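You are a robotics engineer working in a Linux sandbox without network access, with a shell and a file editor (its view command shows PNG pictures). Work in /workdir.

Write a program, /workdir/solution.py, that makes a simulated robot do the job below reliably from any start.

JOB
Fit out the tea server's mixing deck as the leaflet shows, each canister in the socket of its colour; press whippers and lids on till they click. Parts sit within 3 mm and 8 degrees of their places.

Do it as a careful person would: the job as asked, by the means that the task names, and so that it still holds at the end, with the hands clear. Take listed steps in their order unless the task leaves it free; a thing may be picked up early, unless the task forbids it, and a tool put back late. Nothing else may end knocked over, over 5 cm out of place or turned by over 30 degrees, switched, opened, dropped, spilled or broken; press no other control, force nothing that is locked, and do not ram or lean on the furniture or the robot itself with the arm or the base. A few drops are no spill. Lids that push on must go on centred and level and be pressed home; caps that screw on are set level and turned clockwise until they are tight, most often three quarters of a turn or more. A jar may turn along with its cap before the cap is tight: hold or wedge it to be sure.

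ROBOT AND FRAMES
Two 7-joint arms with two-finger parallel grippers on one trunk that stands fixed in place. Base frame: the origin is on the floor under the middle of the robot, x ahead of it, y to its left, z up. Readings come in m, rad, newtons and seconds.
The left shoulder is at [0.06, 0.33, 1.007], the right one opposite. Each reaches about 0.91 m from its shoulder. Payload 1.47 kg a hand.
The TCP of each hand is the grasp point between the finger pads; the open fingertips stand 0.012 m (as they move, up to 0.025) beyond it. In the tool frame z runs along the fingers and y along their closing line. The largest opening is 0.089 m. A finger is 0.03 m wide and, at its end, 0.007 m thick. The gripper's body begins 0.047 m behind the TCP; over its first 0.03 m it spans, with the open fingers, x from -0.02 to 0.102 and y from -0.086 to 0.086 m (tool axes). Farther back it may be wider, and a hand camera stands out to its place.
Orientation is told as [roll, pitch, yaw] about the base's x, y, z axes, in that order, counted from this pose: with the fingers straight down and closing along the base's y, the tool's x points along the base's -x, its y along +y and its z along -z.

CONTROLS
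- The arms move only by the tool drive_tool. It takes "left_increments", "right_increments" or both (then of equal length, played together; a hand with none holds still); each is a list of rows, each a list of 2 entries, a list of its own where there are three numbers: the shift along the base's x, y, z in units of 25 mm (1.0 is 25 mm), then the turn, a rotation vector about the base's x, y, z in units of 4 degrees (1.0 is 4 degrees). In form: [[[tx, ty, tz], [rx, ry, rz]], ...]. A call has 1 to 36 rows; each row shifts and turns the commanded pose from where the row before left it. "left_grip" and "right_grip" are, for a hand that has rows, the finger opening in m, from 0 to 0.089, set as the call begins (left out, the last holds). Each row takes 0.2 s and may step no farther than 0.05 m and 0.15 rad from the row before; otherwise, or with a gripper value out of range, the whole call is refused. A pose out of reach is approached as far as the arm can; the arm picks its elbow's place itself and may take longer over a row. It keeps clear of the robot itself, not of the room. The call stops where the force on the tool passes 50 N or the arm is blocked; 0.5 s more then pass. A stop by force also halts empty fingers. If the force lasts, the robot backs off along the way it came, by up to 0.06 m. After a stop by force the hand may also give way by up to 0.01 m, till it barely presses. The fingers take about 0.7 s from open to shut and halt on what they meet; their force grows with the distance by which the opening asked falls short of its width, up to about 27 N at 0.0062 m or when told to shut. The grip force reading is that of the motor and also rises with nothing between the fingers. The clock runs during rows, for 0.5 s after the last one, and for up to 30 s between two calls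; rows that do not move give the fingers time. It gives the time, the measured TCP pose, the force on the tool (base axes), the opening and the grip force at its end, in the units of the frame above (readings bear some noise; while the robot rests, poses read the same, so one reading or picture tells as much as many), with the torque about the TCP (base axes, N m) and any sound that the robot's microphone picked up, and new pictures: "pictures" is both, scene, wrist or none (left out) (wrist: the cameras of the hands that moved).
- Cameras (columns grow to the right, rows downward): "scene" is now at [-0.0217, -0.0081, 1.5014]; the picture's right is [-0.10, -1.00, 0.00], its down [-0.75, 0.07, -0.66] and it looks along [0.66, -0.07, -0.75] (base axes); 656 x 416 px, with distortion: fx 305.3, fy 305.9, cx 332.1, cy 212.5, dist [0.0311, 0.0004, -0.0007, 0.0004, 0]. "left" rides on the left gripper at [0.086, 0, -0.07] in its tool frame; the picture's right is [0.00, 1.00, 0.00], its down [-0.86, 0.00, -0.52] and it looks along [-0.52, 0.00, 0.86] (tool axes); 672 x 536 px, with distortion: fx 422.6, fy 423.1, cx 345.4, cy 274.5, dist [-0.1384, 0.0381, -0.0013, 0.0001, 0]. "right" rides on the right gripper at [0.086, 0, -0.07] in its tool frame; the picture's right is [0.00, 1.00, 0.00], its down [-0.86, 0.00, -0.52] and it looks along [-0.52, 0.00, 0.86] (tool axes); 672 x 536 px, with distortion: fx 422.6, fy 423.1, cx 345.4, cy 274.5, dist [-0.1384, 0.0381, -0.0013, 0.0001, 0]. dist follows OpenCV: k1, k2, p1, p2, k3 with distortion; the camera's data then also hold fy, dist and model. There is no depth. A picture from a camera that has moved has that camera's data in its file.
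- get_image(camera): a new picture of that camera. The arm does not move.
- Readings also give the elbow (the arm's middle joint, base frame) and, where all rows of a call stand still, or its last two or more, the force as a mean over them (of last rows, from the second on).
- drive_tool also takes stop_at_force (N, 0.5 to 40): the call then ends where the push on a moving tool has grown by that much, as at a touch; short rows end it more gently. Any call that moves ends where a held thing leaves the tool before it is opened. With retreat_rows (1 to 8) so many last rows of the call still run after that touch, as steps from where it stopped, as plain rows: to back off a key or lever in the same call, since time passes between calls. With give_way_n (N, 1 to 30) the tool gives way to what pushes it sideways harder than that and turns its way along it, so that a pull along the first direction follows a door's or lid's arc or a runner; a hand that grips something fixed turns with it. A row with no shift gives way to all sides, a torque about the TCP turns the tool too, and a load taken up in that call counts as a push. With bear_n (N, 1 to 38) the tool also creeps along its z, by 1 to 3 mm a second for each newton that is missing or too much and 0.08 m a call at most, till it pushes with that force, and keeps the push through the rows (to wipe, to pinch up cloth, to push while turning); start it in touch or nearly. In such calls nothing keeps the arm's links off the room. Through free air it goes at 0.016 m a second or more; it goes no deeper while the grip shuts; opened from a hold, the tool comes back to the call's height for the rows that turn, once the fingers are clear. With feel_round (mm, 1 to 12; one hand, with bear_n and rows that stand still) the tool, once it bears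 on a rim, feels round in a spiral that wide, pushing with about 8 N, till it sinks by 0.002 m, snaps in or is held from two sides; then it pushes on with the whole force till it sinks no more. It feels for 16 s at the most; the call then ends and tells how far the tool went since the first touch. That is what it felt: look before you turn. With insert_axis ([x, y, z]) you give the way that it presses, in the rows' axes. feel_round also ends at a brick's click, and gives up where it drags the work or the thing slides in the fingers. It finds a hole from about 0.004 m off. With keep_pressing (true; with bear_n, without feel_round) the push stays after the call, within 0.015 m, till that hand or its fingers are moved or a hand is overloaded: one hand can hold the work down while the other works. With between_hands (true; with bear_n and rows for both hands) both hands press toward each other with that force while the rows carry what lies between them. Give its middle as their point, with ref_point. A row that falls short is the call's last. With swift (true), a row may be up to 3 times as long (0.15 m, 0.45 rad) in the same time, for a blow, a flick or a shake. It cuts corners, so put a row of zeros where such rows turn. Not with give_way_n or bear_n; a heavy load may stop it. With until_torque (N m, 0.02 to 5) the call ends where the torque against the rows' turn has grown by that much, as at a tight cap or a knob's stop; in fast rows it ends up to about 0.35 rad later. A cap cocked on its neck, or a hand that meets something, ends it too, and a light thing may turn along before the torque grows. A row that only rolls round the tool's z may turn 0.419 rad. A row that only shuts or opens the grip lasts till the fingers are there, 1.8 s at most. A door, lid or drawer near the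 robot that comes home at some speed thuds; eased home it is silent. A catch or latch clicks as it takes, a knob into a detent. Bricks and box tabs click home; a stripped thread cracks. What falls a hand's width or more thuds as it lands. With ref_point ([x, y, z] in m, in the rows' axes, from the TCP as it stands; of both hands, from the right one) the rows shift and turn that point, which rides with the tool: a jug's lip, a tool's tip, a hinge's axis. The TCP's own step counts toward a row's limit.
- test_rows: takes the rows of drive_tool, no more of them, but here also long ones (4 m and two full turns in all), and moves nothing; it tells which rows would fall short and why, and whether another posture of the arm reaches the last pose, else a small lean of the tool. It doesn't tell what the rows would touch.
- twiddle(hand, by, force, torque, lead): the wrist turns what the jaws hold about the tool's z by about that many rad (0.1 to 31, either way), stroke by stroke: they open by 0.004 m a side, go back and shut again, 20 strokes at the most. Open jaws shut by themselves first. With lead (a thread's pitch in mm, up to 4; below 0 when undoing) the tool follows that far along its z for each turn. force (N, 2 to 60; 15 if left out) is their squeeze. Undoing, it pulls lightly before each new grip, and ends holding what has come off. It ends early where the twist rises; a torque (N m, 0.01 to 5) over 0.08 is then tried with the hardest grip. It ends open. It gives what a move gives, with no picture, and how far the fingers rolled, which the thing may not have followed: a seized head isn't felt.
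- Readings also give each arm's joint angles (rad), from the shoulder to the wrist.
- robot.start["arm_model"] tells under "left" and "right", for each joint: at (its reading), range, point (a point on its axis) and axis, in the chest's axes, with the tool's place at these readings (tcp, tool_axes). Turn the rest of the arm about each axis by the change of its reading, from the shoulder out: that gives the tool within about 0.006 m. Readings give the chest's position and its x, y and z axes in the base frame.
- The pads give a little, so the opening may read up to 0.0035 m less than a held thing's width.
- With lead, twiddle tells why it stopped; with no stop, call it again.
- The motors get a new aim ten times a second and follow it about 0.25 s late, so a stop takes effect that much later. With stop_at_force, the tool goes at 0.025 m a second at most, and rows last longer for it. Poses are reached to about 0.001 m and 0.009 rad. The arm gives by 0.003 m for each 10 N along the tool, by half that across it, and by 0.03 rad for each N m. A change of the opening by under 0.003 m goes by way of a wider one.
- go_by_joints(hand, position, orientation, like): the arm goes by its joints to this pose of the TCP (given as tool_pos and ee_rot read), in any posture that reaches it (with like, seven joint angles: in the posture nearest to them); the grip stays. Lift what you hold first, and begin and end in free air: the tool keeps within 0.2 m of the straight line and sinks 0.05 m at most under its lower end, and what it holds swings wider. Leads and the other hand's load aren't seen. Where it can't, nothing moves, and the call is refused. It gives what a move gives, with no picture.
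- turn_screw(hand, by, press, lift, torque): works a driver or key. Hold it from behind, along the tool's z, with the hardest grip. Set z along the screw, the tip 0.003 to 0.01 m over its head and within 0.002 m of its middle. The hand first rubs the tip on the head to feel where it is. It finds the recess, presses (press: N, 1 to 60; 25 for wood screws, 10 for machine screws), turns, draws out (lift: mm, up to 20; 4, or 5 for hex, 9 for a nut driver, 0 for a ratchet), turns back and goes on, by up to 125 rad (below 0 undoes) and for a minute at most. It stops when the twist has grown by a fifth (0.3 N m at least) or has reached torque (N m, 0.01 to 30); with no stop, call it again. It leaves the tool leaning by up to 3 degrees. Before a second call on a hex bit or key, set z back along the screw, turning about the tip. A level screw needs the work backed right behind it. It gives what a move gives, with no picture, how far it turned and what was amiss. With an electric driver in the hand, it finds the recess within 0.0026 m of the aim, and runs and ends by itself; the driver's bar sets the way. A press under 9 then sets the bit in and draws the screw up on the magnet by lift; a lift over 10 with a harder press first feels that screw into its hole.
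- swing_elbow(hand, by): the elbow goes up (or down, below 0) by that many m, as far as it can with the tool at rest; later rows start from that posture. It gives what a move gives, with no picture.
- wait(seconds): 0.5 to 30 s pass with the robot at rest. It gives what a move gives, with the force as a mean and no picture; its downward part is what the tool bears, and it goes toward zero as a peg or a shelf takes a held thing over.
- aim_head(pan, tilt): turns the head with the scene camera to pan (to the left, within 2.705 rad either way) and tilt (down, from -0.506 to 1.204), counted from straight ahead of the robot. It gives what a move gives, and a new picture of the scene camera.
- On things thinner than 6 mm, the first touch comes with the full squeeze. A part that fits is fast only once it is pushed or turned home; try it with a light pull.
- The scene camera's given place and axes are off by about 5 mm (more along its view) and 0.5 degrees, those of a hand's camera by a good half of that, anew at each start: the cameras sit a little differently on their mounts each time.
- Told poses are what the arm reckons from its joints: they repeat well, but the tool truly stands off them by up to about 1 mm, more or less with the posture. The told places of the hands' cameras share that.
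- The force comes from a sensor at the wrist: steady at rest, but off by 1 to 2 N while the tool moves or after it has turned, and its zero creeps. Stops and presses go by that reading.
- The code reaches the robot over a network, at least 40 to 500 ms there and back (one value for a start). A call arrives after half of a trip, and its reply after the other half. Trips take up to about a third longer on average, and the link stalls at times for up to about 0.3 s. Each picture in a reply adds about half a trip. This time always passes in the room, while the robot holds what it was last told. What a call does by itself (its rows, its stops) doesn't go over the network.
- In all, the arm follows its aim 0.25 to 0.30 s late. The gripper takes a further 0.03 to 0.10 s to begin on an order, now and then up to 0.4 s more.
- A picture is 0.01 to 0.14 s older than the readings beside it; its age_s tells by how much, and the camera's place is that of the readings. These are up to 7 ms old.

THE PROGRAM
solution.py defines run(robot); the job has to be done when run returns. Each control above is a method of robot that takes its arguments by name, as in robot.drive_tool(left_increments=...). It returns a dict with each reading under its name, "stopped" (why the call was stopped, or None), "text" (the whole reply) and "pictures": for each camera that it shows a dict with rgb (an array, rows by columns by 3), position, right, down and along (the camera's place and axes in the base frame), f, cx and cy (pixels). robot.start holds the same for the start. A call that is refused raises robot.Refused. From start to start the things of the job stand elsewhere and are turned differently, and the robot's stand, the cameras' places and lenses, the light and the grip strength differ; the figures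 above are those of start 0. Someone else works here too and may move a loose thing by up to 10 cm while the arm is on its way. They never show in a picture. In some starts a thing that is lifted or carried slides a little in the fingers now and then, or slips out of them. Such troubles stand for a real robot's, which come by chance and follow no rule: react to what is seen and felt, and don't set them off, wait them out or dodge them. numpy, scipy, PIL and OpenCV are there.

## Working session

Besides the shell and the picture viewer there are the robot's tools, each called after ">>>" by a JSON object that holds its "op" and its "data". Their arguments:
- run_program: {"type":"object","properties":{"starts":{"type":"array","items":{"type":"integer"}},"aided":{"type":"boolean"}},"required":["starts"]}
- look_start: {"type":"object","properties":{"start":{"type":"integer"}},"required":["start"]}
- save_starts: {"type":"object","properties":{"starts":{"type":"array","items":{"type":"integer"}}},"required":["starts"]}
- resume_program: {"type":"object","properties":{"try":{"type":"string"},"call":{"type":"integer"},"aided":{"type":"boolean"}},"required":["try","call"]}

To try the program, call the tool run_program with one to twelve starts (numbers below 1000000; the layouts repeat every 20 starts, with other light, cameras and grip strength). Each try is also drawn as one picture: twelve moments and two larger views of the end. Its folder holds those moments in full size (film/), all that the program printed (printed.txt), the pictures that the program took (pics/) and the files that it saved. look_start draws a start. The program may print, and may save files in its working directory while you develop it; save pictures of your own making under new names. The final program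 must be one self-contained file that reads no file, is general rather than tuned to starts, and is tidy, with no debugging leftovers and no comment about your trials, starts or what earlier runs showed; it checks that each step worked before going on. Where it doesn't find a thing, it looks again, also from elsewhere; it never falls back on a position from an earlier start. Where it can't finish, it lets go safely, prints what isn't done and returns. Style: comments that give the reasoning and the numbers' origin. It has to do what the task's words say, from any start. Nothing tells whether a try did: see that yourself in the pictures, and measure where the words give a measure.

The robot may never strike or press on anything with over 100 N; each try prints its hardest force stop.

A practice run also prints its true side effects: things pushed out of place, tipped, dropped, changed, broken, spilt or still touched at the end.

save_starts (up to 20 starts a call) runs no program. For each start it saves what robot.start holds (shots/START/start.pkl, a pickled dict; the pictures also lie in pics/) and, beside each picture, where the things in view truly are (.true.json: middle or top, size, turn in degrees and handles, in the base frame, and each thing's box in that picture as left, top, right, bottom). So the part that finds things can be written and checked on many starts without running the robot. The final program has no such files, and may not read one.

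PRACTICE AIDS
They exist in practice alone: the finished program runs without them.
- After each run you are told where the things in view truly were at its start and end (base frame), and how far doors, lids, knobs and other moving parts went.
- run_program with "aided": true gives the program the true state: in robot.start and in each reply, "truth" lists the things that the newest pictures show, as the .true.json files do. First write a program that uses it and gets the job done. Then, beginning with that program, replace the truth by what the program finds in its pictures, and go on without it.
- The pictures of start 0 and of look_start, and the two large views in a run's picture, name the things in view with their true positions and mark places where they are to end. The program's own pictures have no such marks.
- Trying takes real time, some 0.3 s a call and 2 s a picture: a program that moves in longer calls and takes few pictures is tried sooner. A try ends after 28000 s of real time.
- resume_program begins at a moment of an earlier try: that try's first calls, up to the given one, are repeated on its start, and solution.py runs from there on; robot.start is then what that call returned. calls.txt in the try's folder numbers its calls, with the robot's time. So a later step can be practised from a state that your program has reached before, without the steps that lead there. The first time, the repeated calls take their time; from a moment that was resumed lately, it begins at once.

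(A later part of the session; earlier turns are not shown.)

```bash
cd /workdir && cat dev/p7_job.py dev/p9_debug.py
```

```text
# ---------------------------------------------------------------- the job

MOST_TROUBLES = 25


class Job:
    def __init__(self, robot):
        self.robot = robot
        self.hands = [Hand(robot, "left"), Hand(robot, "right")]
        self.hand = self.hands[0]       # the one at work; the other waits at home
        self.bench = None
        self.socket_hues = None
        STATE["job"] = self  #DBG

    # ------------------------------------------------------------ moving

    def use(self, hand):
        if hand is not self.hand:
            self.travel(self.hand.home)
            self.hand = hand
        return hand

    def above(self, tool, margin):
        """The lowest pose straight over tool at which the hand and what it holds are clear of everything."""
        obstacles = self.bench.obstacles(self.hand.part)
        for up in np.arange(0, 0.25, 2 * MM):
            if are_apart(self.hand.bodies(shift(z=up) @ tool), obstacles, margin):
                return shift(z=up) @ tool
        raise Trouble("there is no room above")

    def travel(self, goal, **options):
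        """Rise as far as needed, go over, and come down to goal."""
        hand = self.hand
        obstacles = self.bench.obstacles(hand.part)
        shares = np.linspace(0, 1, int(hand.miss(goal) / 0.012) + 2)
        margin = 12 * MM if hand.part else 8 * MM       # a part may sag in the fingers on the way
        for height in min(hand.aim[2, 3], goal[2, 3]) + np.arange(0, 0.3, 4 * MM):
            start, end = (shift(z=max(height - pose[2, 3], 0)) @ pose for pose in (hand.aim, goal))
            if all(are_apart(hand.bodies(between(start, end, share)), obstacles, margin) for share in shares):
                break
        else:
            raise Trouble("there is no free way")
        stops = [pose for pose, low in ((start, hand.aim), (end, goal)) if pose[2, 3] > low[2, 3] + MM]
        hand.go(*stops, goal, step=0.025 if hand.part else 0.04, **options)

    def lookout(self, x, y, z, yaw, tilt):
        """A tool pose over a point that is given in the deck's axes (mm)."""
        return shift(*apply(self.bench.deck, np.array([x, y, z]) * MM)) @ turn(Z, yaw) @ turn(Y, -tilt) @ UPRIGHT

    # ------------------------------------------------------------ looking

    def locate_deck(self):
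        """The head shows roughly where the deck is; a hand's camera has to bear that out."""
        for pan in (0, 0.4, -0.4):
            picture = self.robot.aim_head(pan=pan, tilt=0.85)["pictures"]["scene"]
            view = View(picture, told_camera(picture))
            # The bench is of the usual height, 0.75 m; the close looks then measure it.
            self.bench = Bench(find_deck(view, turn(Z, np.degrees(pan)) @ shift(0.65, 0, 0.75), 220, 4, span(15, 3)))
            note("head", self.bench.deck)  #DBG
            self.travel(self.lookout(-45, 20, 200, 0, 30))
            view = self.hand.look()
            guess = find_deck(view.coarse, self.bench.deck, 28, 2, span(4, 1), heights=span(20, 4))
            fit = refine(view, DECK, guess, [0.01] * 3 + [0.03] * 3)
            note("deck", fit.share, fit.pose)  #DBG
            if fit.share > 0.7:
                self.bench.deck = shift(*fit.pose[:3, 3]) @ turn(Z, yaw_of(fit.pose))
                return
            self.travel(self.hand.home)
        raise Trouble("the deck is not to be seen")

    def calibrate_camera(self):
        """Look at the deck from several sides; that shows how the camera sits on its mount, and the sockets' hues."""
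        mirror = 1 if self.hand.side == "right" else -1
        sightings, hues = [], []
        for x, z, yaw, tilt in ((-10, 170, 0, 30), (-15, 150, -45, 20), (-45, 135, 0, 0), (-35, 135, 60, 15), (0, 130, 20, 38)):
            self.travel(self.lookout(x, -20 * mirror, z, mirror * yaw, tilt), gap=MAX_GAP)
            view = self.hand.look()
            guess = find_deck(view.coarse, self.bench.deck, 12, 1.5, [0], heights=span(12, 1.5))
            fit = refine(view, DECK, guess, [0.01] * 3 + [0.03] * 3)
            note("deck", fit.share, fit.pose)  #DBG
            if fit.share > 0.7:
                sightings.append((view.pose, inverse(view.pose) @ fit.pose))
                colours = Colours(view, Bench(fit.pose))
                floor = Shape(Solid([-24, -20, -5], [24, 20, 1]))
                hues.append([colours.hue(floor, Bench(fit.pose).seat(CANISTER, lane)) for lane in range(len(LANES))])
        if len(sightings) < 3:
            raise Trouble("the deck is not to be seen")
        self.bench.deck, self.hand.mount = calibrate(sightings)
        self.socket_hues = np.nanmedian(hues, axis=0)
        note("calibrated", self.bench.deck, twist_to(np.eye(4), self.hand.mount) * 1e3, self.socket_hues)  #DBG

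    def review(self, view, share):
        """Follow the loose parts that the picture shows well; forget those that fit worse than share. Tells if any did."""
        gone = []
        for part in self.bench.parts:
            if part.lane is None and part is not self.hand.part:
                others = self.bench.things(part)
                if judge(view, part.kind.shape, part.pose, others).shown > 0.55:
                    fit = refit(view, part.kind, part.pose, others)
                    if fit.share < share:
                        note("gone", part.kind.name, fit.share, fit.shown, part.pose)  #DBG
                        gone.append(part)
        self.bench.parts = [part for part in self.bench.parts if part not in gone]
        return bool(gone)

    def take_stock(self, near=None):
        """Look round from above until every part is known, first at the point near if there is one."""
        places = [(-75, -250), (-75, 250), (-40, 0), (-130, -150), (-130, 150), (-20, -380), (-20, 380), (-150, -330), (-150, 330)]
        if near is not None:
            x, y, _ = apply(inverse(self.bench.deck), near) / MM
            places = [(min(x - 45, -30), y)] + sorted(places, key=lambda place: np.hypot(place[0] + 45 - x, place[1] - y))
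        for x, y in places:
            tool = self.lookout(x, y, 230, 0, 27)
            self.use(max(self.hands, key=lambda hand: hand.spare_reach(tool) + 0.04 * (hand is self.hand)))
            self.travel(tool, gap=MAX_GAP)
            view = self.hand.look()
            note_truth(self, self.hand.lost)  #DBG
            self.review(view, 0.72)
            find_parts(view, self.bench)
            if not any(self.bench.missing(kind) for kind in LEAFLET_ORDER):
                return
        raise Stuck("not to be found: " + ", ".join(kind.name for kind in LEAFLET_ORDER if self.bench.missing(kind)))

    def resight(self, view, part):
        """Correct the pose of a standing part from a close picture."""
        fit = refit(view, part.kind, part.pose, self.bench.things(part))
        note("resight", fit.share, fit.shown, twist_to(part.pose, fit.pose)[[0, 1, 5]] * 1e3)  #DBG
        if fit.share < 0.72:
            self.bench.parts.remove(part)
            raise Trouble(f"the {part.kind.name} is no longer where it was")
        part.pose = fit.pose

    def sight_hold(self, view):
        """Measure anew how the part sits in the fingers."""
        hand, part = self.hand, self.hand.part
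        fit = fit_held(view, part.kind.shape, hand.pose, hand.hold, hand.gap)
        note("hold", fit.share, fit.shown, twist_to(hand.hold, inverse(hand.pose) @ fit.pose) * 1e3)  #DBG
        if fit.share < 0.65:
            raise Trouble(f"it is not clear how the {part.kind.name} sits in the fingers")
        part.pose, hand.hold = fit.pose, inverse(hand.pose) @ fit.pose

    def sight_seat(self, view, kind, lane):
        """The place for a part, by what it goes onto as this picture shows it."""
        carrier = kind.carrier and self.bench.fitted(kind.carrier, lane)
        shape, pose = (carrier.kind.shape, carrier.pose) if carrier else (DECK, self.bench.deck)
        others = [thing for thing in self.bench.things() if thing[1] is not pose]
        starts = [pose] + search(view.coarse, shape, [pose], grid(span(5, 0.7), span(5, 0.7), [0]), others)
        fit = max((refine(view, shape, start, [1.5 * MM, 1.5 * MM, 0.5 * MM, FLAT, FLAT, 0.01], others) for start in starts),
                  key=lambda fit: fit.share)
        note("seat", fit.share, fit.shown, twist_to(pose, fit.pose)[[0, 1, 2, 5]] * 1e3)  #DBG
        if fit.share < 0.65:
            raise Trouble(f"the place for the {kind.name} is not to be seen")
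        if carrier:
            carrier.pose = fit.pose
        else:
            self.bench.move_deck(fit.pose)
        return self.bench.seat(kind, lane)

    # ------------------------------------------------------------ handling

    def pick(self, leg):
        hand, part = self.use(leg.hand), leg.part
        depth = (part.kind.height - min(part.kind.floors)) * MM     # how far the fingers reach down on it
        self.travel(self.above(shift(z=depth + 22 * MM) @ part.pose @ leg.grip, 9 * MM), gap=leg.gap)
        view = hand.look()
        self.resight(view, part)
        if self.review(view, 0.4):
            raise Trouble("something has been moved")
        tool = part.pose @ leg.grip
        hand.go(shift(z=depth + 15 * MM) @ tool, tool, step=0.005, stop_at_force=5)
        self.resight(hand.look(), part)
        # Asking for 8 mm less than the width gives the full squeeze, yet shows when the part slips out.
        hand.set_gap(leg.width - 8 * MM)
        note("grip", hand.gap * 1e3, hand.force)  #DBG
        if abs(hand.gap - leg.width) > 3.5 * MM:
            hand.set_gap(leg.gap)
            raise Trouble(f"the fingers did not close on the {part.kind.name}")
        hand.part, hand.hold, hand.held_gap = part, inverse(hand.pose) @ part.pose, hand.gap

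    def let_go(self):
        hand = self.hand
        part, hand.part = hand.part, None
        hand.set_gap(hand.gap + 2 * PLACE_ROOM)
        hand.move(self.above(hand.aim, 14 * MM), step=0.02)
        return part

    def tool_for(self, goal):
        """The tool pose that puts the held part at goal, or None if the hand can't take it."""
        hand = self.hand
        tool = goal @ inverse(hand.hold)
        fits = np.isfinite(strain(hand, tool)) and has_room(self.bench, tool, hand.gap + 2 * PLACE_ROOM, 0.3 * MM, hand.part, goal)
        return tool if fits else None

    def line_up(self, lane, goal):
        """Hover over the part's place, with part and place measured in one picture. Gives the tool pose that seats it."""
        hand, kind = self.hand, self.hand.part.kind
        tool = goal @ inverse(hand.hold)
        for _ in range(4):
            self.travel(self.above(tool, 13 * MM))
            view = hand.look()
            self.sight_hold(view)
            tool = self.tool_for(nearest_equivalent(kind, self.sight_seat(view, kind, lane), hand.part.pose))
            if tool is None:
                break
            if hand.miss(shift(z=hand.pose[2, 3] - tool[2, 3]) @ tool) < 4 * MM:
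                return tool
        raise Trouble(f"the {kind.name} has slid too far in the fingers")

    def push_home(self, tool):
        """Go straight down until the part is home; tells whether it is."""
        hand, kind = self.hand, self.hand.part.kind
        hand.sounds.clear()
        over = shift(z=hand.aim[2, 3] - tool[2, 3]) @ tool
        if not hand.move(over, shift(z=(kind.lead + 3) * MM) @ tool, step=0.005, stop_at_force=4):
            return False
        for force in (6, 12, 19, 27) if kind.clicks else (6, 9):
            # The arm gives 0.3 mm for each newton, so the aim lies that much below the place.
            hand.move(shift(z=-(1 + 0.3 * force) * MM) @ tool, step=0.002 if force < 10 else 0.001, stop_at_force=force)
            short = hand.pose[2, 3] - tool[2, 3]
            note("push", force, twist_to(tool, hand.pose)[:3] * 1e3, hand.force, hand.sounds)  #DBG
            if short < 2.5 * MM and any("snap" in sound for sound in hand.sounds) if kind.clicks else short < 1.5 * MM:
                return True
            if short > (kind.lead - 1.5) * MM:      # it stands on a rim, not in the lead-in
                break
        return False

    def insert(self, lane, goal):
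        hand, part = self.hand, self.hand.part
        for _ in range(3):
            tool = self.line_up(lane, goal)
            goal = tool @ hand.hold
            if self.push_home(tool):
                if hand.force[2] > 1:       # ease the push, so that the hand doesn't lurch when it opens
                    hand.move(shift(z=min(hand.pose[2, 3] - hand.aim[2, 3], 8 * MM)) @ hand.aim)
                self.sight_hold(hand.look())
                miss = twist_to(nearest_equivalent(part.kind, goal, part.pose), part.pose)
                note("home?", miss * 1e3)  #DBG
                if part.kind.clicks or (np.linalg.norm(miss[:3]) < 2.8 * MM and np.linalg.norm(miss[3:]) < 0.07):
                    hand.part.pose, hand.part.lane = goal, lane
                    self.let_go()
                    return
            hand.move(self.above(hand.aim, 13 * MM), step=0.004)
        raise Trouble(f"the {part.kind.name} does not go in")

    def lower(self, tool):
        """Put the held part on the board and let go."""
        self.hand.move(shift(z=self.hand.aim[2, 3] - tool[2, 3]) @ tool, shift(z=-10 * MM) @ tool, step=0.0025, stop_at_force=3)
        part = self.hand.part
        part.pose = shift(*part.pose[:2, 3], self.bench.deck[2, 3]) @ turn(Z, yaw_of(part.pose))
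        self.let_go()

    def set_down(self, goal):
        self.travel(self.above(goal @ inverse(self.hand.hold), 14 * MM))
        self.sight_hold(self.hand.look())
        tool = self.tool_for(goal)
        if tool is None:
            raise Trouble(f"the {self.hand.part.kind.name} has slid too far in the fingers")
        self.lower(tool)

    def put_aside(self):
        """Set the held part on the nearest free spot, as upright as the hand can get it."""
        hand, part = self.hand, self.hand.part
        spots = [pose for spot in free_spots(self.bench, part) for pose in equivalents(part.kind, spot)]
        spots.sort(key=lambda spot: np.linalg.norm(twist_to(part.pose, spot) * [10, 10, 0, 0, 0, 1]))
        upright = shift(*part.pose[:3, 3]) @ turn(Z, yaw_of(part.pose))
        for leaning in (0, 0.5, 1):
            lean = inverse(upright) @ nudged(upright, leaning * twist_to(upright, part.pose))
            lift = shift(z=-apply(lean, part.kind.shape.skeleton)[:, 2].min())
            for spot in spots:
                tool = self.tool_for(spot @ lift @ lean)
                if tool is not None:
                    self.travel(self.above(tool, 20 * MM))
                    return self.lower(tool)
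        raise Stuck(f"there is no place to put the {part.kind.name} down")

    # ------------------------------------------------------------ the whole

    def recover(self):
        """After any trouble: empty the hand, get clear, and see where everything is."""
        hand = self.hand
        if hand.part:
            self.put_aside()
        if hand.lost in self.bench.parts:
            self.bench.parts.remove(hand.lost)
        near = hand.pose[:3, 3]
        hand.rise(max(self.bench.deck[2, 3] + 0.14 - near[2], 0))
        self.take_stock(near)

    def candidates(self, kind, lane):
        parts = [part for part in self.bench.parts if part.kind is kind]
        if kind is CANISTER:        # in the order of their hues, canisters and sockets pair off
            rank = np.sum(self.socket_hues < self.socket_hues[lane])
            parts = [sorted(parts, key=lambda part: part.hue)[rank]]
        return [part for part in parts if part.lane is None]

    def steps_left(self):
        """Far lanes come first, so that parts are not carried over those already fitted."""
        return [(kind, lane) for kind in LEAFLET_ORDER for lane in ((2, 1, 0) if kind is CANISTER else (0, 1, 2))
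                if not (self.bench and self.bench.fitted(kind, lane))]

    def do_step(self, kind, lane):
        leg = plan(self.bench, self.hands, self.candidates(kind, lane), self.bench.seat(kind, lane))
        note("==", kind.name, lane, leg.hand.side, leg.cost, leg.gap * 1e3, leg.part.pose @ leg.grip, leg.goal @ leg.grip)  #DBG
        self.pick(leg)
        if leg.is_last:
            self.insert(lane, leg.goal)
        else:
            self.set_down(leg.goal)

    def work(self):
        for hand in self.hands:
            hand.unfold()
        self.locate_deck()
        for hand in self.hands:
            self.use(hand)
            self.calibrate_camera()
        self.take_stock()
        troubles, unsure = 0, False
        while self.steps_left():
            try:
                if unsure:
                    self.recover()
                    unsure = False
                self.do_step(*self.steps_left()[0])
            except Trouble as trouble:
                print("Trouble:", trouble)
                note("TROUBLE", trouble)  #DBG
                troubles, unsure = troubles + 1, True
                if troubles > MOST_TROUBLES:
                    raise Stuck("too much has gone wrong")
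        self.travel(self.hand.home)


def run(robot):
    robot = Recorder(robot)  #DBG
    job = Job(robot)
    try:
        job.work()
        print("Done.")
    except (Stuck, Trouble) as reason:
        print("Stopped:", reason)
        print("Not done:", ", ".join(f"{kind.name} {lane + 1}" for kind, lane in job.steps_left()))


import pickle, time
LOG = open("log.txt", "w")
CALLS = [0, 0.0]
STATE = dict(job=None, truth={}, n=dict(left=0, right=0, scene=0))
def note(*a):
    out = []
    for v in a:
        if isinstance(v, np.ndarray) and v.shape == (4, 4):
            if v[2, 2] < -0.3 and abs(v[2, 1]) < .3: out.append(f"<{v[0,3]*1e3:.0f} {v[1,3]*1e3:.0f} {v[2,3]*1e3:.0f} h{heading_of(v):.0f} t{180-lean_of(v):.0f}>")
            else: out.append(f"<{v[0,3]*1e3:.1f} {v[1,3]*1e3:.1f} {v[2,3]*1e3:.1f} y{yaw_of(v):.1f} l{lean_of(v):.1f}>")
        elif isinstance(v, np.ndarray): out.append("[" + " ".join(f"{x:.1f}" for x in v.flat) + "]")
        elif isinstance(v, (float, np.floating)): out.append(f"{v:.2f}")
        else: out.append(str(v))
    print(f"{CALLS[0]:3d} {CALLS[1]:4.0f}", *out, file=LOG, flush=True)
def note_truth(job, part):
    if STATE.get("aided") and part is not None:
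        T = [t for t in STATE["last"].get("truth") or [] if part.kind.name in t["name"].split()[-1]]
        note("TRUE", *[f"{t['centre']} y{t['yaw']+90:.0f} t{t['tilt']} z{t['foot_top_z']}" for t in T])
def keep_look(hand, view):
    job = STATE["job"]; b = job.bench
    e = dict(call=CALLS[0], side=hand.side, n=STATE["n"][hand.side] - 1, pic={k: v for k, v in view.picture.items() if k != "rgb"}, cam=view.pose, tool=hand.pose, gap=hand.gap, deck=b.deck, parts=[(p.kind.name, p.pose, p.lane) for p in b.parts], index=b.parts.index(hand.part) if hand.part in b.parts else None, truth=STATE["last"].get("truth"))
    pickle.dump(e, STATE["looks"]); STATE["looks"].flush()
class Recorder:
    def __init__(s, robot):
        s.robot, s.start, s.Refused = robot, robot.start, robot.Refused
        STATE["aided"] = bool(robot.start.get("truth")); STATE["looks"] = open("looks.pkl", "wb")
        s.file = open("replies.pkl", "wb"); s.keep("start", {}, robot.start)
    def keep(s, name, kw, r):
        STATE["last"] = r
        for c in r.get("pictures", {}): STATE["n"][c] += 1
        r = dict(r); r["pictures"] = {k: {a: b for a, b in p.items() if a != "rgb"} for k, p in r.get("pictures", {}).items()}
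        pickle.dump((name, kw, r), s.file); s.file.flush()
    def __getattr__(s, name):
        def call(**kw):
            r = getattr(s.robot, name)(**kw); CALLS[0] += 1; CALLS[1] = r.get("time_s", CALLS[1]); s.keep(name, kw, r)
            if r.get("heard") or (r.get("stopped") and "as much as was asked" not in r["stopped"]): note("!!", r.get("heard"), (r.get("stopped") or "")[:160])
            return r
        return call
KINDS = {"mixing bowl": BOWL, "blue funnel": FUNNEL, "yellow whipper": WHIPPER, "canister lid": LID}
def true_part(t):
    k = KINDS.get(t["name"], CANISTER)
    return Part(k, shift(*t["centre"][:2], .75) @ turn(Z, t["yaw"] + 90) @ shift({BOWL: .009, CANISTER: .0255}.get(k, 0)))
```

>>> {"op": "run_program", "data": {"starts": [1], "aided": true}}

```text
start 1: the program ran to its end; ended at 483 s after 272 calls; force stops 0; side effects: none; picture: runs/009_start1/film.png
truly, at the start (base frame, m): mixing deck middle [0.691, -0.016, 0.77], turned -91.0 degrees; mixing bowl middle [0.566, -0.186, 0.767], turned -91.0 degrees; blue funnel middle [0.659, -0.188, 0.76], turned -91.0 degrees; green canister middle [0.594, 0.236, 0.791], turned -91.0 degrees; mixing bowl middle [0.565, -0.268, 0.767], turned -91.0 degrees; blue funnel middle [0.658, -0.27, 0.76], turned -91.0 degrees; brown canister middle [0.596, 0.318, 0.791], turned -91.0 degrees; mixing bowl middle [0.564, -0.35, 0.767], turned -91.0 degrees; blue funnel middle [0.657, -0.352, 0.76], turned -91.0 degrees; red canister middle [0.593, 0.154, 0.791], turned -91.0 degrees; yellow whipper middle [0.73, -0.189, 0.769], turned -91.0 degrees; canister lid middle [0.728, 0.151, 0.758], turned -91.0 degrees; yellow whipper middle [0.729, -0.271, 0.769], turned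 -91.0 degrees; canister lid middle [0.73, 0.233, 0.758], turned -91.0 degrees; yellow whipper middle [0.728, -0.353, 0.769], turned -91.0 degrees; canister lid middle [0.731, 0.315, 0.758], turned -91.0 degrees
truly, at the end (base frame, m): mixing deck middle [0.691, -0.016, 0.77], turned -91.0 degrees; mixing bowl middle [0.646, 0.063, 0.787], turned -92.0 degrees; blue funnel middle [0.655, 0.062, 0.808], turned -92.0 degrees; green canister middle [0.709, 0.062, 0.811], turned -91.0 degrees; mixing bowl middle [0.645, -0.015, 0.787], turned -91.0 degrees; blue funnel middle [0.654, -0.016, 0.808], turned -92.0 degrees; brown canister middle [0.708, -0.017, 0.811], turned -91.0 degrees; mixing bowl middle [0.643, -0.093, 0.787], turned -92.0 degrees; blue funnel middle [0.652, -0.093, 0.808], turned -92.0 degrees; red canister middle [0.705, -0.094, 0.811], turned -91.0 degrees; yellow whipper middle [0.655, 0.063, 0.795], turned -92.0 degrees; canister lid middle [0.73, -0.095, 0.854], turned -91.0 degrees; yellow whipper middle [0.654, -0.015, 0.795], turned -92.0 degrees; canister lid middle [0.734, 0.062, 0.854], turned -91.0 degrees; yellow whipper middle [0.652, -0.093, 0.795], turned -92.0 degrees; canister lid middle [0.733, -0.017, 0.854], turned -91.0 degrees
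Trouble: the canister is no longer where it was
Trouble: the lid is no longer where it was
Trouble: the lid is no longer where it was
Trouble: the lid is no longer where it was
Done.
```

```bash
cd /workdir && cat runs/009_start1/log.txt | cut -c1-190
```

```text
  3    9 head <698.0 -16.0 750.0 y0.0 l0.0>
  5   13 deck 0.98 <687.3 -16.7 751.0 y-1.1 l0.2>
  7   16 deck 0.96 <687.5 -16.0 751.7 y-1.1 l0.1>
  9   20 deck 0.97 <688.0 -17.4 751.5 y-1.1 l0.1>
 11   23 deck 0.95 <688.8 -16.2 752.7 y-1.1 l0.1>
 13   26 deck 0.95 <689.7 -14.7 751.9 y-1.1 l0.2>
 15   29 deck 0.96 <687.7 -15.4 751.4 y-1.1 l0.0>
 15   29 calib rms 0.24
 15   29 calibrated <689.9 -16.7 750.0 y-1.1 l0.0> [0.8 -1.9 1.6 1.7 -0.8 -0.2] [-138.3 -18.1 0.8]
 18   36 deck 0.97 <689.4 -16.3 751.1 y-1.1 l0.0>
 20   39 deck 0.96 <689.9 -15.6 750.8 y-1.1 l0.1>
 22   42 deck 0.96 <690.2 -16.1 750.8 y-1.1 l0.1>
 24   46 deck 0.99 <690.0 -16.8 751.0 y-1.1 l0.2>
 26   49 deck 0.99 <689.5 -17.2 751.1 y-1.2 l0.1>
 26   49 calib rms 0.19
 26   49 calibrated <690.5 -16.3 749.7 y-1.2 l0.0> [0.3 -0.3 1.2 3.0 -1.2 2.1] [-137.1 -18.5 1.0]
 28   52 find funnel [654.2 -356.7 761.7] 0.96 0.88 1.00 <656.2 -351.8 749.7 y-0.0 l0.0>
 28   52 find funnel [659.8 -181.1 761.7] 0.94 0.89 0.94 <659.7 -187.9 749.7 y-0.0 l0.0>
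 28   52 find funnel [656.8 -271.8 761.7] 1.00 1.00 1.00 <657.9 -269.9 749.7 y-0.0 l0.0>
 28   52 find whipper [723.8 -346.9 773.1] 0.94 0.94 1.00 <727.3 -353.5 749.7 y0.0 l0.0>
 28   52 find whipper [722.8 -271.3 773.1] 0.95 0.98 1.00 <729.0 -271.5 749.7 y0.0 l0.0>
 28   52 find whipper [726.2 -193.2 773.1] 0.98 0.95 1.00 <730.8 -189.4 749.7 y0.0 l0.0>
 28   52 find bowl [572.9 -184.6 770.1] 0.96 0.85 0.96 <575.9 -186.2 749.7 y-1.6 l0.0>
 28   52 find bowl [570.0 -350.5 770.1] 0.97 0.86 0.97 <572.3 -349.9 749.7 y-1.1 l0.0>
 28   52 find bowl [570.5 -268.9 770.1] 0.99 0.83 0.98 <574.0 -268.1 749.7 y-1.1 l0.0>
 28   52 find lid [490.3 -195.2 759.3] 0.37 0.98 1.00 <460.3 -168.0 749.7 y62.2 l0.0>
 28   52 find lid [491.0 -230.8 759.3] 0.54 0.77 0.95 <476.5 -223.3 749.7 y89.7 l0.0>
 31   60 find canister [616.7 319.6 798.9] 0.98 0.87 0.93 <621.2 316.7 749.7 y-1.2 l0.0>
 31   60 find canister [613.4 154.2 798.9] 0.97 0.85 1.00 <617.9 152.1 749.7 y-1.1 l0.0>
 31   60 find canister [608.6 235.5 798.9] 0.89 0.92 0.94 <619.5 234.5 749.7 y-1.1 l0.0>
 31   60 find lid [730.5 232.3 759.3] 0.87 0.85 1.00 <730.1 232.3 749.7 y-0.0 l0.0>
 31   60 find lid [727.9 150.6 759.3] 0.88 0.77 0.99 <728.5 150.0 749.7 y-0.5 l0.0>
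 31   60 find lid [731.6 314.0 759.3] 1.00 0.77 0.99 <731.5 314.3 749.7 y-0.8 l0.0>
 31   60 == bowl 0 right 0.81 76.00 <574 -186 785 h-2 t10> <654 62 805 h-1 t10>
 34   68 resight 0.98 0.80 [-0.4 -0.4 0.2]
 36   71 resight 0.91 0.77 [0.3 0.1 -0.0]
 37   73 grip 54.10 [0.1 0.0 0.1]
 39   77 hold 0.91 0.76 [-0.3 -0.5 0.7 -0.4 2.5 -0.3]
 39   77 seat 0.99 0.44 [-0.2 0.0 -0.1 -0.1]
 41   82 push 6 [0.2 -0.1 -0.7] [-0.6 -0.6 2.9] []
 43   83 hold 0.88 0.77 [-0.1 0.3 -0.3 -0.7 -1.7 -0.5]
 43   83 home? [0.2 -0.5 -0.3 -1.3 -2.8 1.6]
 45   86 == bowl 1 right 0.82 76.00 <573 -268 785 h-1 t10> <652 -15 805 h-1 t10>
 47   88 resight 0.99 0.80 [0.2 -0.5 -0.0]
 49   92 resight 0.90 0.77 [-0.0 0.2 0.0]
 50   94 grip 54.10 [0.1 0.1 0.1]
 52   98 hold 0.91 0.76 [-0.4 0.5 -0.2 -1.7 2.9 -1.1]
 52   98 seat 0.98 0.60 [0.4 -0.3 0.0 0.4]
 54  104 push 6 [0.1 -0.1 0.1] [-1.9 0.5 4.3] []
 56  104 hold 0.89 0.77 [0.3 0.4 0.4 -1.0 1.9 -0.7]
 56  104 home? [0.4 -0.4 -0.3 1.0 0.2 3.6]
 58  107 == bowl 2 right 0.83 76.00 <571 -350 785 h-1 t10> <651 -94 805 h-1 t10>
 60  110 resight 0.96 0.80 [0.4 -0.5 0.0]
 62  113 resight 0.92 0.77 [-0.0 -0.2 -0.0]
 63  115 grip 54.10 [0.0 0.0 0.1]
 65  119 hold 0.91 0.76 [-0.1 0.1 -0.2 -1.2 0.8 -0.8]
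 65  119 seat 0.95 0.39 [0.2 0.1 0.4 -0.1]
 67  125 push 6 [0.2 -0.4 -0.4] [-0.1 -0.2 0.3] []
 68  125 hold 0.89 0.76 [0.0 0.0 -0.0 -0.7 1.2 -0.5]
 68  125 home? [0.3 -0.4 -0.4 -0.1 -1.9 -3.9]
 70  127 == whipper 0 right 0.82 35.00 <729 -189 796 h0 t10> <653 62 821 h-1 t10>
 72  129 resight 0.94 0.93 [-0.3 -0.1 -0.0]
 74  132 resight 0.96 0.93 [-0.1 0.2 0.0]
 75  134 grip 12.80 [0.2 0.1 0.4]
 77  138 held 0.82 [0.2 0.3 0.2 -0.6 -0.3 -0.4] 0.86 [3.2 0.3 -8.5 -0.1 -177.1 0.1]
 77  138 hold 0.82 0.61 [0.2 0.3 0.2 -0.6 -0.3 -0.4]
 77  138 seat 0.97 0.49 [-0.5 0.1 -0.3 -0.2]
 79  144 !! snap stopped in row 11 (right hand): the force on the tool changed by as much as was asked; the commanded pose now lies on the row's line, as far along as the tool g
 79  144 push 6 [0.1 -0.1 0.7] [0.0 0.3 0.4] ['snap']
 80  144 held 0.75 [-0.2 -0.3 -0.2 -0.7 0.8 -0.5] 0.79 [-1.1 -0.2 1.1 -1.1 16.3 -0.7]
 80  144 hold 0.75 0.60 [-0.2 -0.3 -0.2 -0.7 0.8 -0.5]
 80  144 home? [-0.1 0.3 0.9 1.5 -1.5 0.0]
 82  147 == whipper 1 right 0.83 35.00 <727 -271 796 h0 t10> <651 -16 821 h-1 t10>
 84  150 resight 0.91 0.93 [0.1 0.1 -0.0]
 86  154 resight 0.98 0.93 [-0.1 0.0 -0.0]
 87  156 grip 12.80 [-0.2 -0.2 -0.1]
 89  161 held 0.81 [-0.5 -0.6 -0.5 -0.1 0.9 -0.0] 0.81 [0.6 -0.6 -2.5 -0.3 -33.0 -0.2]
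 89  161 hold 0.81 0.61 [-0.5 -0.6 -0.5 -0.1 0.9 -0.0]
 89  161 seat 0.98 0.64 [0.5 -0.1 0.2 -0.0]
 91  167 !! snap stopped in row 11 (right hand): the force on the tool changed by as much as was asked; the commanded pose now lies on the row's line, as far along as the tool g
 91  167 push 6 [-0.7 0.3 0.8] [0.1 0.0 0.1] ['snap']
 92  167 held 0.73 [0.1 0.1 0.2 -0.2 -0.3 -0.1] 0.76 [-0.1 0.1 0.3 -0.2 -8.3 -0.2]
 92  167 hold 0.73 0.64 [0.1 0.1 0.2 -0.2 -0.3 -0.1]
 92  167 home? [-0.4 0.1 0.7 -1.3 -2.6 -0.0]
 94  170 == whipper 2 right 0.84 35.00 <725 -353 796 h0 t10> <650 -94 821 h-1 t10>
 96  173 resight 0.96 0.93 [0.2 0.3 -0.0]
 98  177 resight 0.98 0.93 [-0.0 -0.2 0.0]
 99  179 grip 12.80 [0.0 0.0 0.1]
101  184 held 0.78 [-0.5 -0.9 -0.5 -0.1 1.1 -0.0] 0.79 [-0.2 -0.9 -1.2 0.6 -12.0 0.4]
101  184 hold 0.78 0.59 [-0.5 -0.9 -0.5 -0.1 1.1 -0.0]
101  184 seat 0.99 0.53 [-0.3 0.2 -0.1 0.2]
103  189 push 6 [1.2 0.2 12.3] [-0.2 0.1 0.0] []
104  193 !! snap 
104  193 push 12 [-0.5 0.5 0.8] [-1.6 -1.2 7.5] ['snap']
106  194 held 0.78 [0.2 0.5 0.2 0.6 -0.7 0.4] 0.76 [-0.0 0.5 -0.0 0.9 -14.2 0.6]
106  194 hold 0.78 0.60 [0.2 0.5 0.2 0.6 -0.7 0.4]
106  194 home? [-0.0 -0.1 0.7 -1.6 -8.3 -0.0]
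108  196 == funnel 0 right 0.79 68.00 <658 -188 781 h-0 t10> <653 63 829 h-1 t10>
110  198 resight 0.98 0.89 [-0.2 0.0 -0.0]
112  201 resight 0.97 0.89 [-0.0 -0.0 -0.0]
113  203 grip 54.10 [0.0 0.1 0.0]
115  207 hold 0.92 0.88 [-0.3 -0.4 0.4 -0.7 1.1 -0.5]
115  207 seat 0.94 0.52 [0.5 -0.2 -0.1 -0.0]
117  211 push 6 [-0.4 0.1 -0.6] [-0.9 -0.5 3.0] []
119  212 hold 0.91 0.88 [0.2 0.1 -0.0 -0.5 -0.0 -0.4]
119  212 home? [-0.3 0.1 -0.4 0.7 0.9 -0.0]
121  214 == funnel 1 right 0.80 76.00 <656 -270 781 h-0 t10> <652 -15 829 h-1 t10>
123  217 resight 1.00 0.89 [-0.0 -0.2 0.0]
125  220 resight 0.97 0.89 [-0.0 0.0 -0.0]
126  222 grip 54.10 [-0.1 0.0 0.0]
128  226 hold 0.94 0.87 [0.0 -0.3 -0.3 0.2 0.9 0.2]
128  226 seat 0.92 0.51 [0.8 0.2 0.1 0.0]
130  231 push 6 [0.6 0.5 -0.0] [-0.5 -0.5 3.0] []
132  232 hold 0.91 0.88 [0.1 0.3 0.5 -0.3 1.7 -0.2]
132  232 home? [-0.5 -0.9 -0.5 -0.0 0.5 0.0]
134  234 == funnel 2 right 0.81 76.00 <654 -352 781 h-0 t10> <650 -93 829 h-1 t10>
136  237 resight 1.00 0.89 [0.4 -0.3 -0.0]
138  240 resight 0.96 0.89 [-0.3 -0.1 -0.0]
139  242 grip 54.10 [0.0 -0.3 0.0]
141  246 hold 0.92 0.87 [0.0 -0.3 0.2 -1.3 0.3 -0.9]
141  246 seat 0.93 0.51 [0.6 -0.2 -0.0 -0.1]
143  251 push 6 [0.7 0.6 -0.3] [-0.9 -0.3 3.5] []
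145  252 hold 0.90 0.88 [-0.1 0.3 -0.2 -0.6 0.1 -0.5]
145  252 home? [-0.3 -0.0 -0.2 -0.2 -0.4 -0.0]
147  254 == canister 2 right 0.87 70.00 <617 152 821 h-1 t15> <730 -95 841 h-1 t15>
149  256 resight 0.98 0.90 [0.1 1.4 1.1]
151  260 resight 1.00 0.74 [0.1 -0.5 -0.9]
152  262 grip 47.90 [0.4 0.0 -0.1]
154  267 hold 0.99 0.71 [0.2 -1.0 -0.4 0.4 -1.7 -3.2]
154  267 seat 0.98 0.40 [0.3 0.1 -0.0 0.3]
156  272 push 6 [0.0 0.3 0.3] [-1.5 -0.3 3.6] []
158  272 hold 0.98 0.71 [-0.0 -0.1 0.1 0.7 1.2 0.1]
158  272 home? [-0.7 0.0 0.0 -0.8 0.6 -6.1]
160  275 == canister 1 left 1.45 70.00 <620 317 822 h-1 t20> <731 -17 842 h-1 t20>
163  280 resight 0.24 0.85 [-3.4 4.4 20.2]
163  280 TROUBLE the canister is no longer where it was
166  283 find canister [657.1 306.8 799.1] 0.75 0.89 0.85 <656.0 304.9 749.8 y0.6 l0.0>
166  283 find canister [593.6 303.9 799.1] 0.49 0.72 0.47 <606.3 283.7 749.9 y91.2 l0.0>
166  283 find canister [680.9 296.3 799.1] 0.76 0.89 0.85 <656.0 304.9 749.8 y0.6 l0.0>
166  283 find canister [630.7 312.0 799.1] 0.74 0.89 0.85 <656.0 304.9 749.8 y0.6 l0.0>
168  287 find canister [658.6 304.8 799.1] 0.92 0.89 0.78 <656.2 304.5 749.8 y0.7 l0.0>
168  287 == canister 1 left 1.89 62.00 <654 305 830 h1 t20> <730 -17 850 h-1 t20>
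170  291 resight 0.92 0.91 [-0.6 0.4 -3.5]
172  295 resight 0.97 0.81 [-0.2 -0.1 2.0]
173  298 grip 47.90 [-0.9 2.2 2.2]
175  303 hold 0.91 0.77 [-0.0 0.4 0.0 -0.5 -3.0 4.6]
175  303 seat 0.82 0.30 [-0.4 -0.7 0.2 8.2]
177  308 push 6 [0.1 -0.6 -0.3] [-3.9 1.4 2.5] []
179  308 hold 0.92 0.77 [0.2 -0.2 -0.3 -0.4 -0.3 4.1]
179  308 home? [-0.3 -0.6 0.1 0.3 3.3 -3.4]
181  311 == canister 0 left 0.65 70.00 <619 235 821 h-1 t10> <733 61 841 h-1 t10>
183  313 resight 0.95 0.89 [-0.9 0.0 0.2]
185  317 resight 0.87 0.69 [-0.1 0.1 0.7]
186  319 grip 47.90 [-0.3 1.0 0.8]
188  324 hold 0.92 0.65 [0.7 1.0 -0.8 3.8 1.9 -1.5]
188  324 seat 0.89 0.19 [-0.8 0.2 0.1 -6.3]
190  328 push 6 [0.4 -0.1 0.6] [-1.4 0.7 2.9] []
192  329 hold 0.91 0.65 [0.1 -0.5 -0.1 2.3 -0.2 1.4]
192  329 home? [0.5 0.4 0.7 4.0 -1.8 1.7]
194  332 == lid 0 left 0.62 70.00 <728 232 782 h-0 t10> <731 61 878 h-1 t10>
196  335 resight 1.00 0.85 [-0.6 0.5 -20.3]
198  338 resight 0.96 0.85 [-0.1 -0.0 2.1]
199  339 grip 47.90 [0.1 -0.3 0.6]
201  344 hold 0.88 0.74 [0.0 0.5 -0.3 -1.8 -1.6 4.3]
201  344 seat 0.92 0.30 [0.4 0.6 -0.1 1.3]
203  348 !! snap 
203  348 push 6 [0.6 0.2 -0.2] [1.3 -0.1 3.0] ['snap']
205  349 hold 0.91 0.74 [-0.3 0.0 0.0 -0.8 2.8 3.6]
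205  349 home? [0.3 0.2 -0.4 0.8 -1.2 -2.0]
207  351 == lid 1 left 1.43 70.00 <729 314 783 h-1 t20> <729 -17 879 h-1 t20>
209  354 resight 0.97 0.85 [-0.7 0.4 -5.0]
211  357 resight 0.86 0.85 [-0.0 -0.1 -3.7]
212  359 grip 47.90 [0.1 -0.5 0.5]
214  366 hold 0.91 0.74 [-0.6 0.2 0.1 -0.9 1.4 -0.6]
214  366 seat 0.87 0.30 [0.5 -0.4 -0.2 -1.9]
216  370 !! snap 
216  370 push 6 [0.3 -0.1 -0.5] [-1.9 1.0 3.3] ['snap']
218  370 hold 0.91 0.73 [0.3 0.3 0.1 -0.8 1.3 -2.9]
218  370 home? [0.5 -0.3 -0.6 -0.9 -2.6 0.2]
220  373 == lid 2 left 10.31 80.00 <729 152 780 h89 t10> <554 127 780 h44 t10>
222  386 resight 0.92 0.99 [-0.2 1.0 -7.2]
224  389 resight 0.89 0.99 [-0.3 -0.0 -3.3]
225  391 grip 58.00 [-0.5 0.1 2.2]
227  395 held 0.75 [-0.4 0.4 0.2 0.6 3.3 0.9] 0.82 [13.8 0.5 12.0 -0.2 717.2 3.0]
227  395 hold 0.75 0.99 [-0.4 0.4 0.2 0.6 3.3 0.9]
230  400 == lid 2 right 1.77 70.00 <551 128 782 h-46 t10> <728 -95 878 h-1 t10>
233  407 resight 0.89 0.85 [0.9 -0.0 0.5]
235  411 resight 0.60 0.85 [0.5 -0.4 -1.5]
235  411 TROUBLE the lid is no longer where it was
239  418 find lid [553.4 126.9 759.7] 0.82 1.00 1.00 <553.7 125.8 750.1 y134.1 l0.0>
239  418 == lid 2 right 1.76 70.00 <552 127 782 h-46 t10> <728 -95 878 h-1 t10>
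242  426 resight 0.81 0.85 [0.6 -0.1 -3.2]
244  429 resight 0.62 0.85 [0.3 0.1 -2.1]
244  429 TROUBLE the lid is no longer where it was
248  438 find lid [554.4 126.5 759.7] 0.83 1.00 1.00 <553.7 125.7 750.1 y134.2 l0.0>
248  438 == lid 2 right 1.76 70.00 <552 127 782 h-46 t10> <728 -95 878 h-1 t10>
251  444 resight 0.82 0.85 [0.7 0.1 -6.1]
253  448 resight 0.62 0.85 [0.0 0.1 -0.3]
253  448 TROUBLE the lid is no longer where it was
257  456 find lid [552.6 126.2 759.7] 0.82 1.00 1.00 <553.7 125.8 750.1 y134.2 l0.0>
257  456 == lid 2 right 1.76 70.00 <552 127 782 h-46 t10> <728 -95 878 h-1 t10>
260  462 resight 0.78 0.85 [0.6 0.2 -5.4]
262  466 resight 0.73 0.85 [0.1 -0.4 -12.4]
263  467 grip 47.90 [-0.1 0.0 0.2]
265  473 held 0.87 [-0.4 -0.2 0.4 0.1 0.2 -6.2] 0.95 [-1.0 -0.1 0.9 -0.6 -3.4 -9.1]
265  473 hold 0.87 0.74 [-0.4 -0.2 0.4 0.1 0.2 -6.2]
265  473 seat 0.97 0.30 [0.7 0.6 -0.4 -4.8]
267  477 !! snap 
267  477 push 6 [-0.3 -0.1 -0.2] [1.7 -0.1 3.8] ['snap']
269  478 hold 0.98 0.74 [-0.5 -0.1 0.2 -0.2 0.6 -3.0]
269  478 home? [-0.6 0.1 -0.5 2.0 -5.8 2.4]
```

View /workdir/runs/009_start1/film.png

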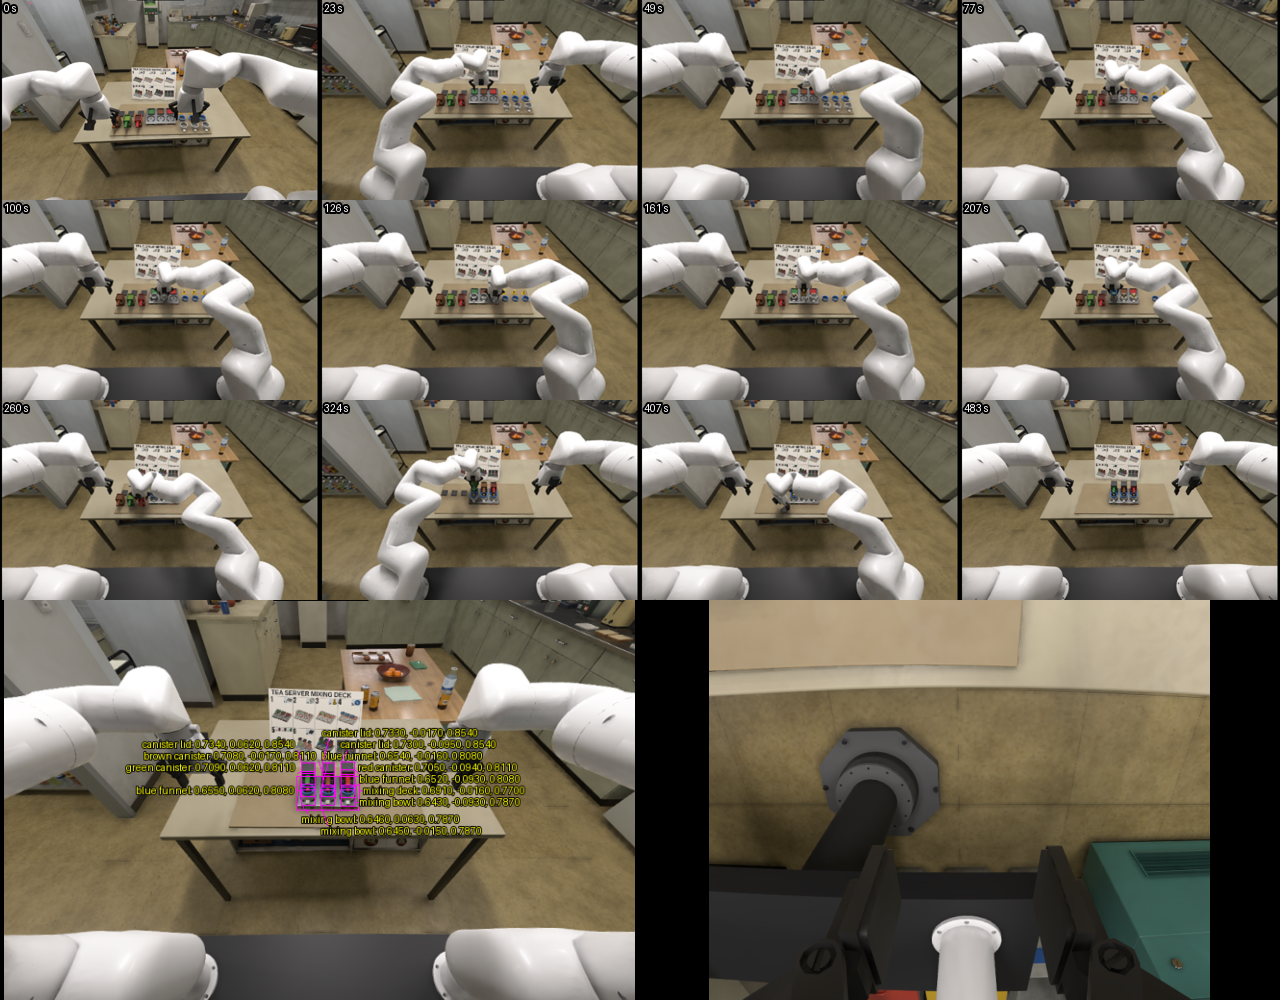

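```bash
cd /workdir/dev && cat lk.py && cat rp.py | head -40
```

```text
import sys,os; sys.path.insert(0,'/workdir'); sys.path.insert(0,'/workdir/dev'); os.makedirs('/tmp/rp',exist_ok=True); os.chdir('/tmp/rp')
from solution import *
import solution, glob
from util import tile
from PIL import Image
solution.LOG=sys.stdout
K={k.name:k for k in LEAFLET_ORDER}
def looks(run):
    d=glob.glob(f'/workdir/runs/{run:03d}_*')[0]; f=open(d+'/looks.pkl','rb'); out=[]
    while True:
        try: e=pickle.load(f); out+=e if isinstance(e,list) else [e]
        except EOFError: break
    for e in out:
        if 'file' not in e['pic']: e['pic']['file']=sorted(glob.glob(f"{d}/pics/*_{e['side']}.png"))[e['n']]
    return out
def build(e):
    pic={**e['pic'],'rgb':np.array(Image.open(e['pic']['file']).convert('RGB'))}
    V=View(pic,e['cam'],[(gripper_shape(round(e['gap']/MM),with_body=False),e['tool']@shift(z=MM))] if e['tool'] is not None else [])
    B=Bench(e['deck']); B.parts=[Part(K[p[0]],p[1],lane=p[2]) for p in e['parts']]
    return V,B,B.parts[e['index']] if e.get('index') is not None else None
def draw(V,items,others=(),scale=2,crop=None,gamma=.7):
    im=cv2.resize((255*(V.rgb/255)**gamma).astype(np.uint8),None,fx=scale,fy=scale,interpolation=cv2.INTER_CUBIC)
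    for k,(sh,T) in enumerate(items):
        P,A,O,S=V.edges_of(sh,T,[it for j,it in enumerate(items) if j!=k]+list(others))[:4]
        if not len(P): continue
        for p,s in zip(V.project(apply(T,P)),S): cv2.circle(im,tuple(np.round((p+.5)*scale-.5).astype(int)),1,(255,0,255) if s else (0,255,255),-1)
    if crop:
        c=V.project(apply(items[0][1],items[0][0].bounds.middle))*scale; x=int(np.clip(c[0]-crop,0,im.shape[1]-2*crop)); y=int(np.clip(c[1]-crop,0,im.shape[0]-2*crop)); im=im[y:y+2*crop,x:x+2*crop]
    return np.ascontiguousarray(im)
def label(im,t): cv2.putText(im,str(t),(4,18),0,.6,(255,255,0),2); return im
"""offline helpers: replies of a run, with pictures"""
import pickle, glob, os, numpy as np
from PIL import Image
def replies(run):
    run=glob.glob(f'/workdir/runs/{run:03d}_*')[0] if isinstance(run,int) else run
    f=open(run+'/replies.pkl','rb'); out=[]
    while True:
        try: out.append(pickle.load(f))
        except EOFError: break
    return run,out
class Fake:
    class Refused(Exception): pass
    def __init__(s,run):
        s.dir,s.R=replies(run); s.pics={c:sorted(glob.glob(f'{s.dir}/pics/*_{c}.png')) for c in ('left','right','scene')}; s.n={c:0 for c in s.pics}; s.i=0; s.start=s.next('start')
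    def next(s,name):
        n,kw,r=s.R[s.i]; assert n==name,(s.i,n,name); s.i+=1
        for c,p in r['pictures'].items(): p['rgb']=np.array(Image.open(s.pics[c][s.n[c]]).convert('RGB')); p['file']=s.pics[c][s.n[c]]; s.n[c]+=1
        return r
    def __getattr__(s,name): return lambda **kw: s.next(name)
```

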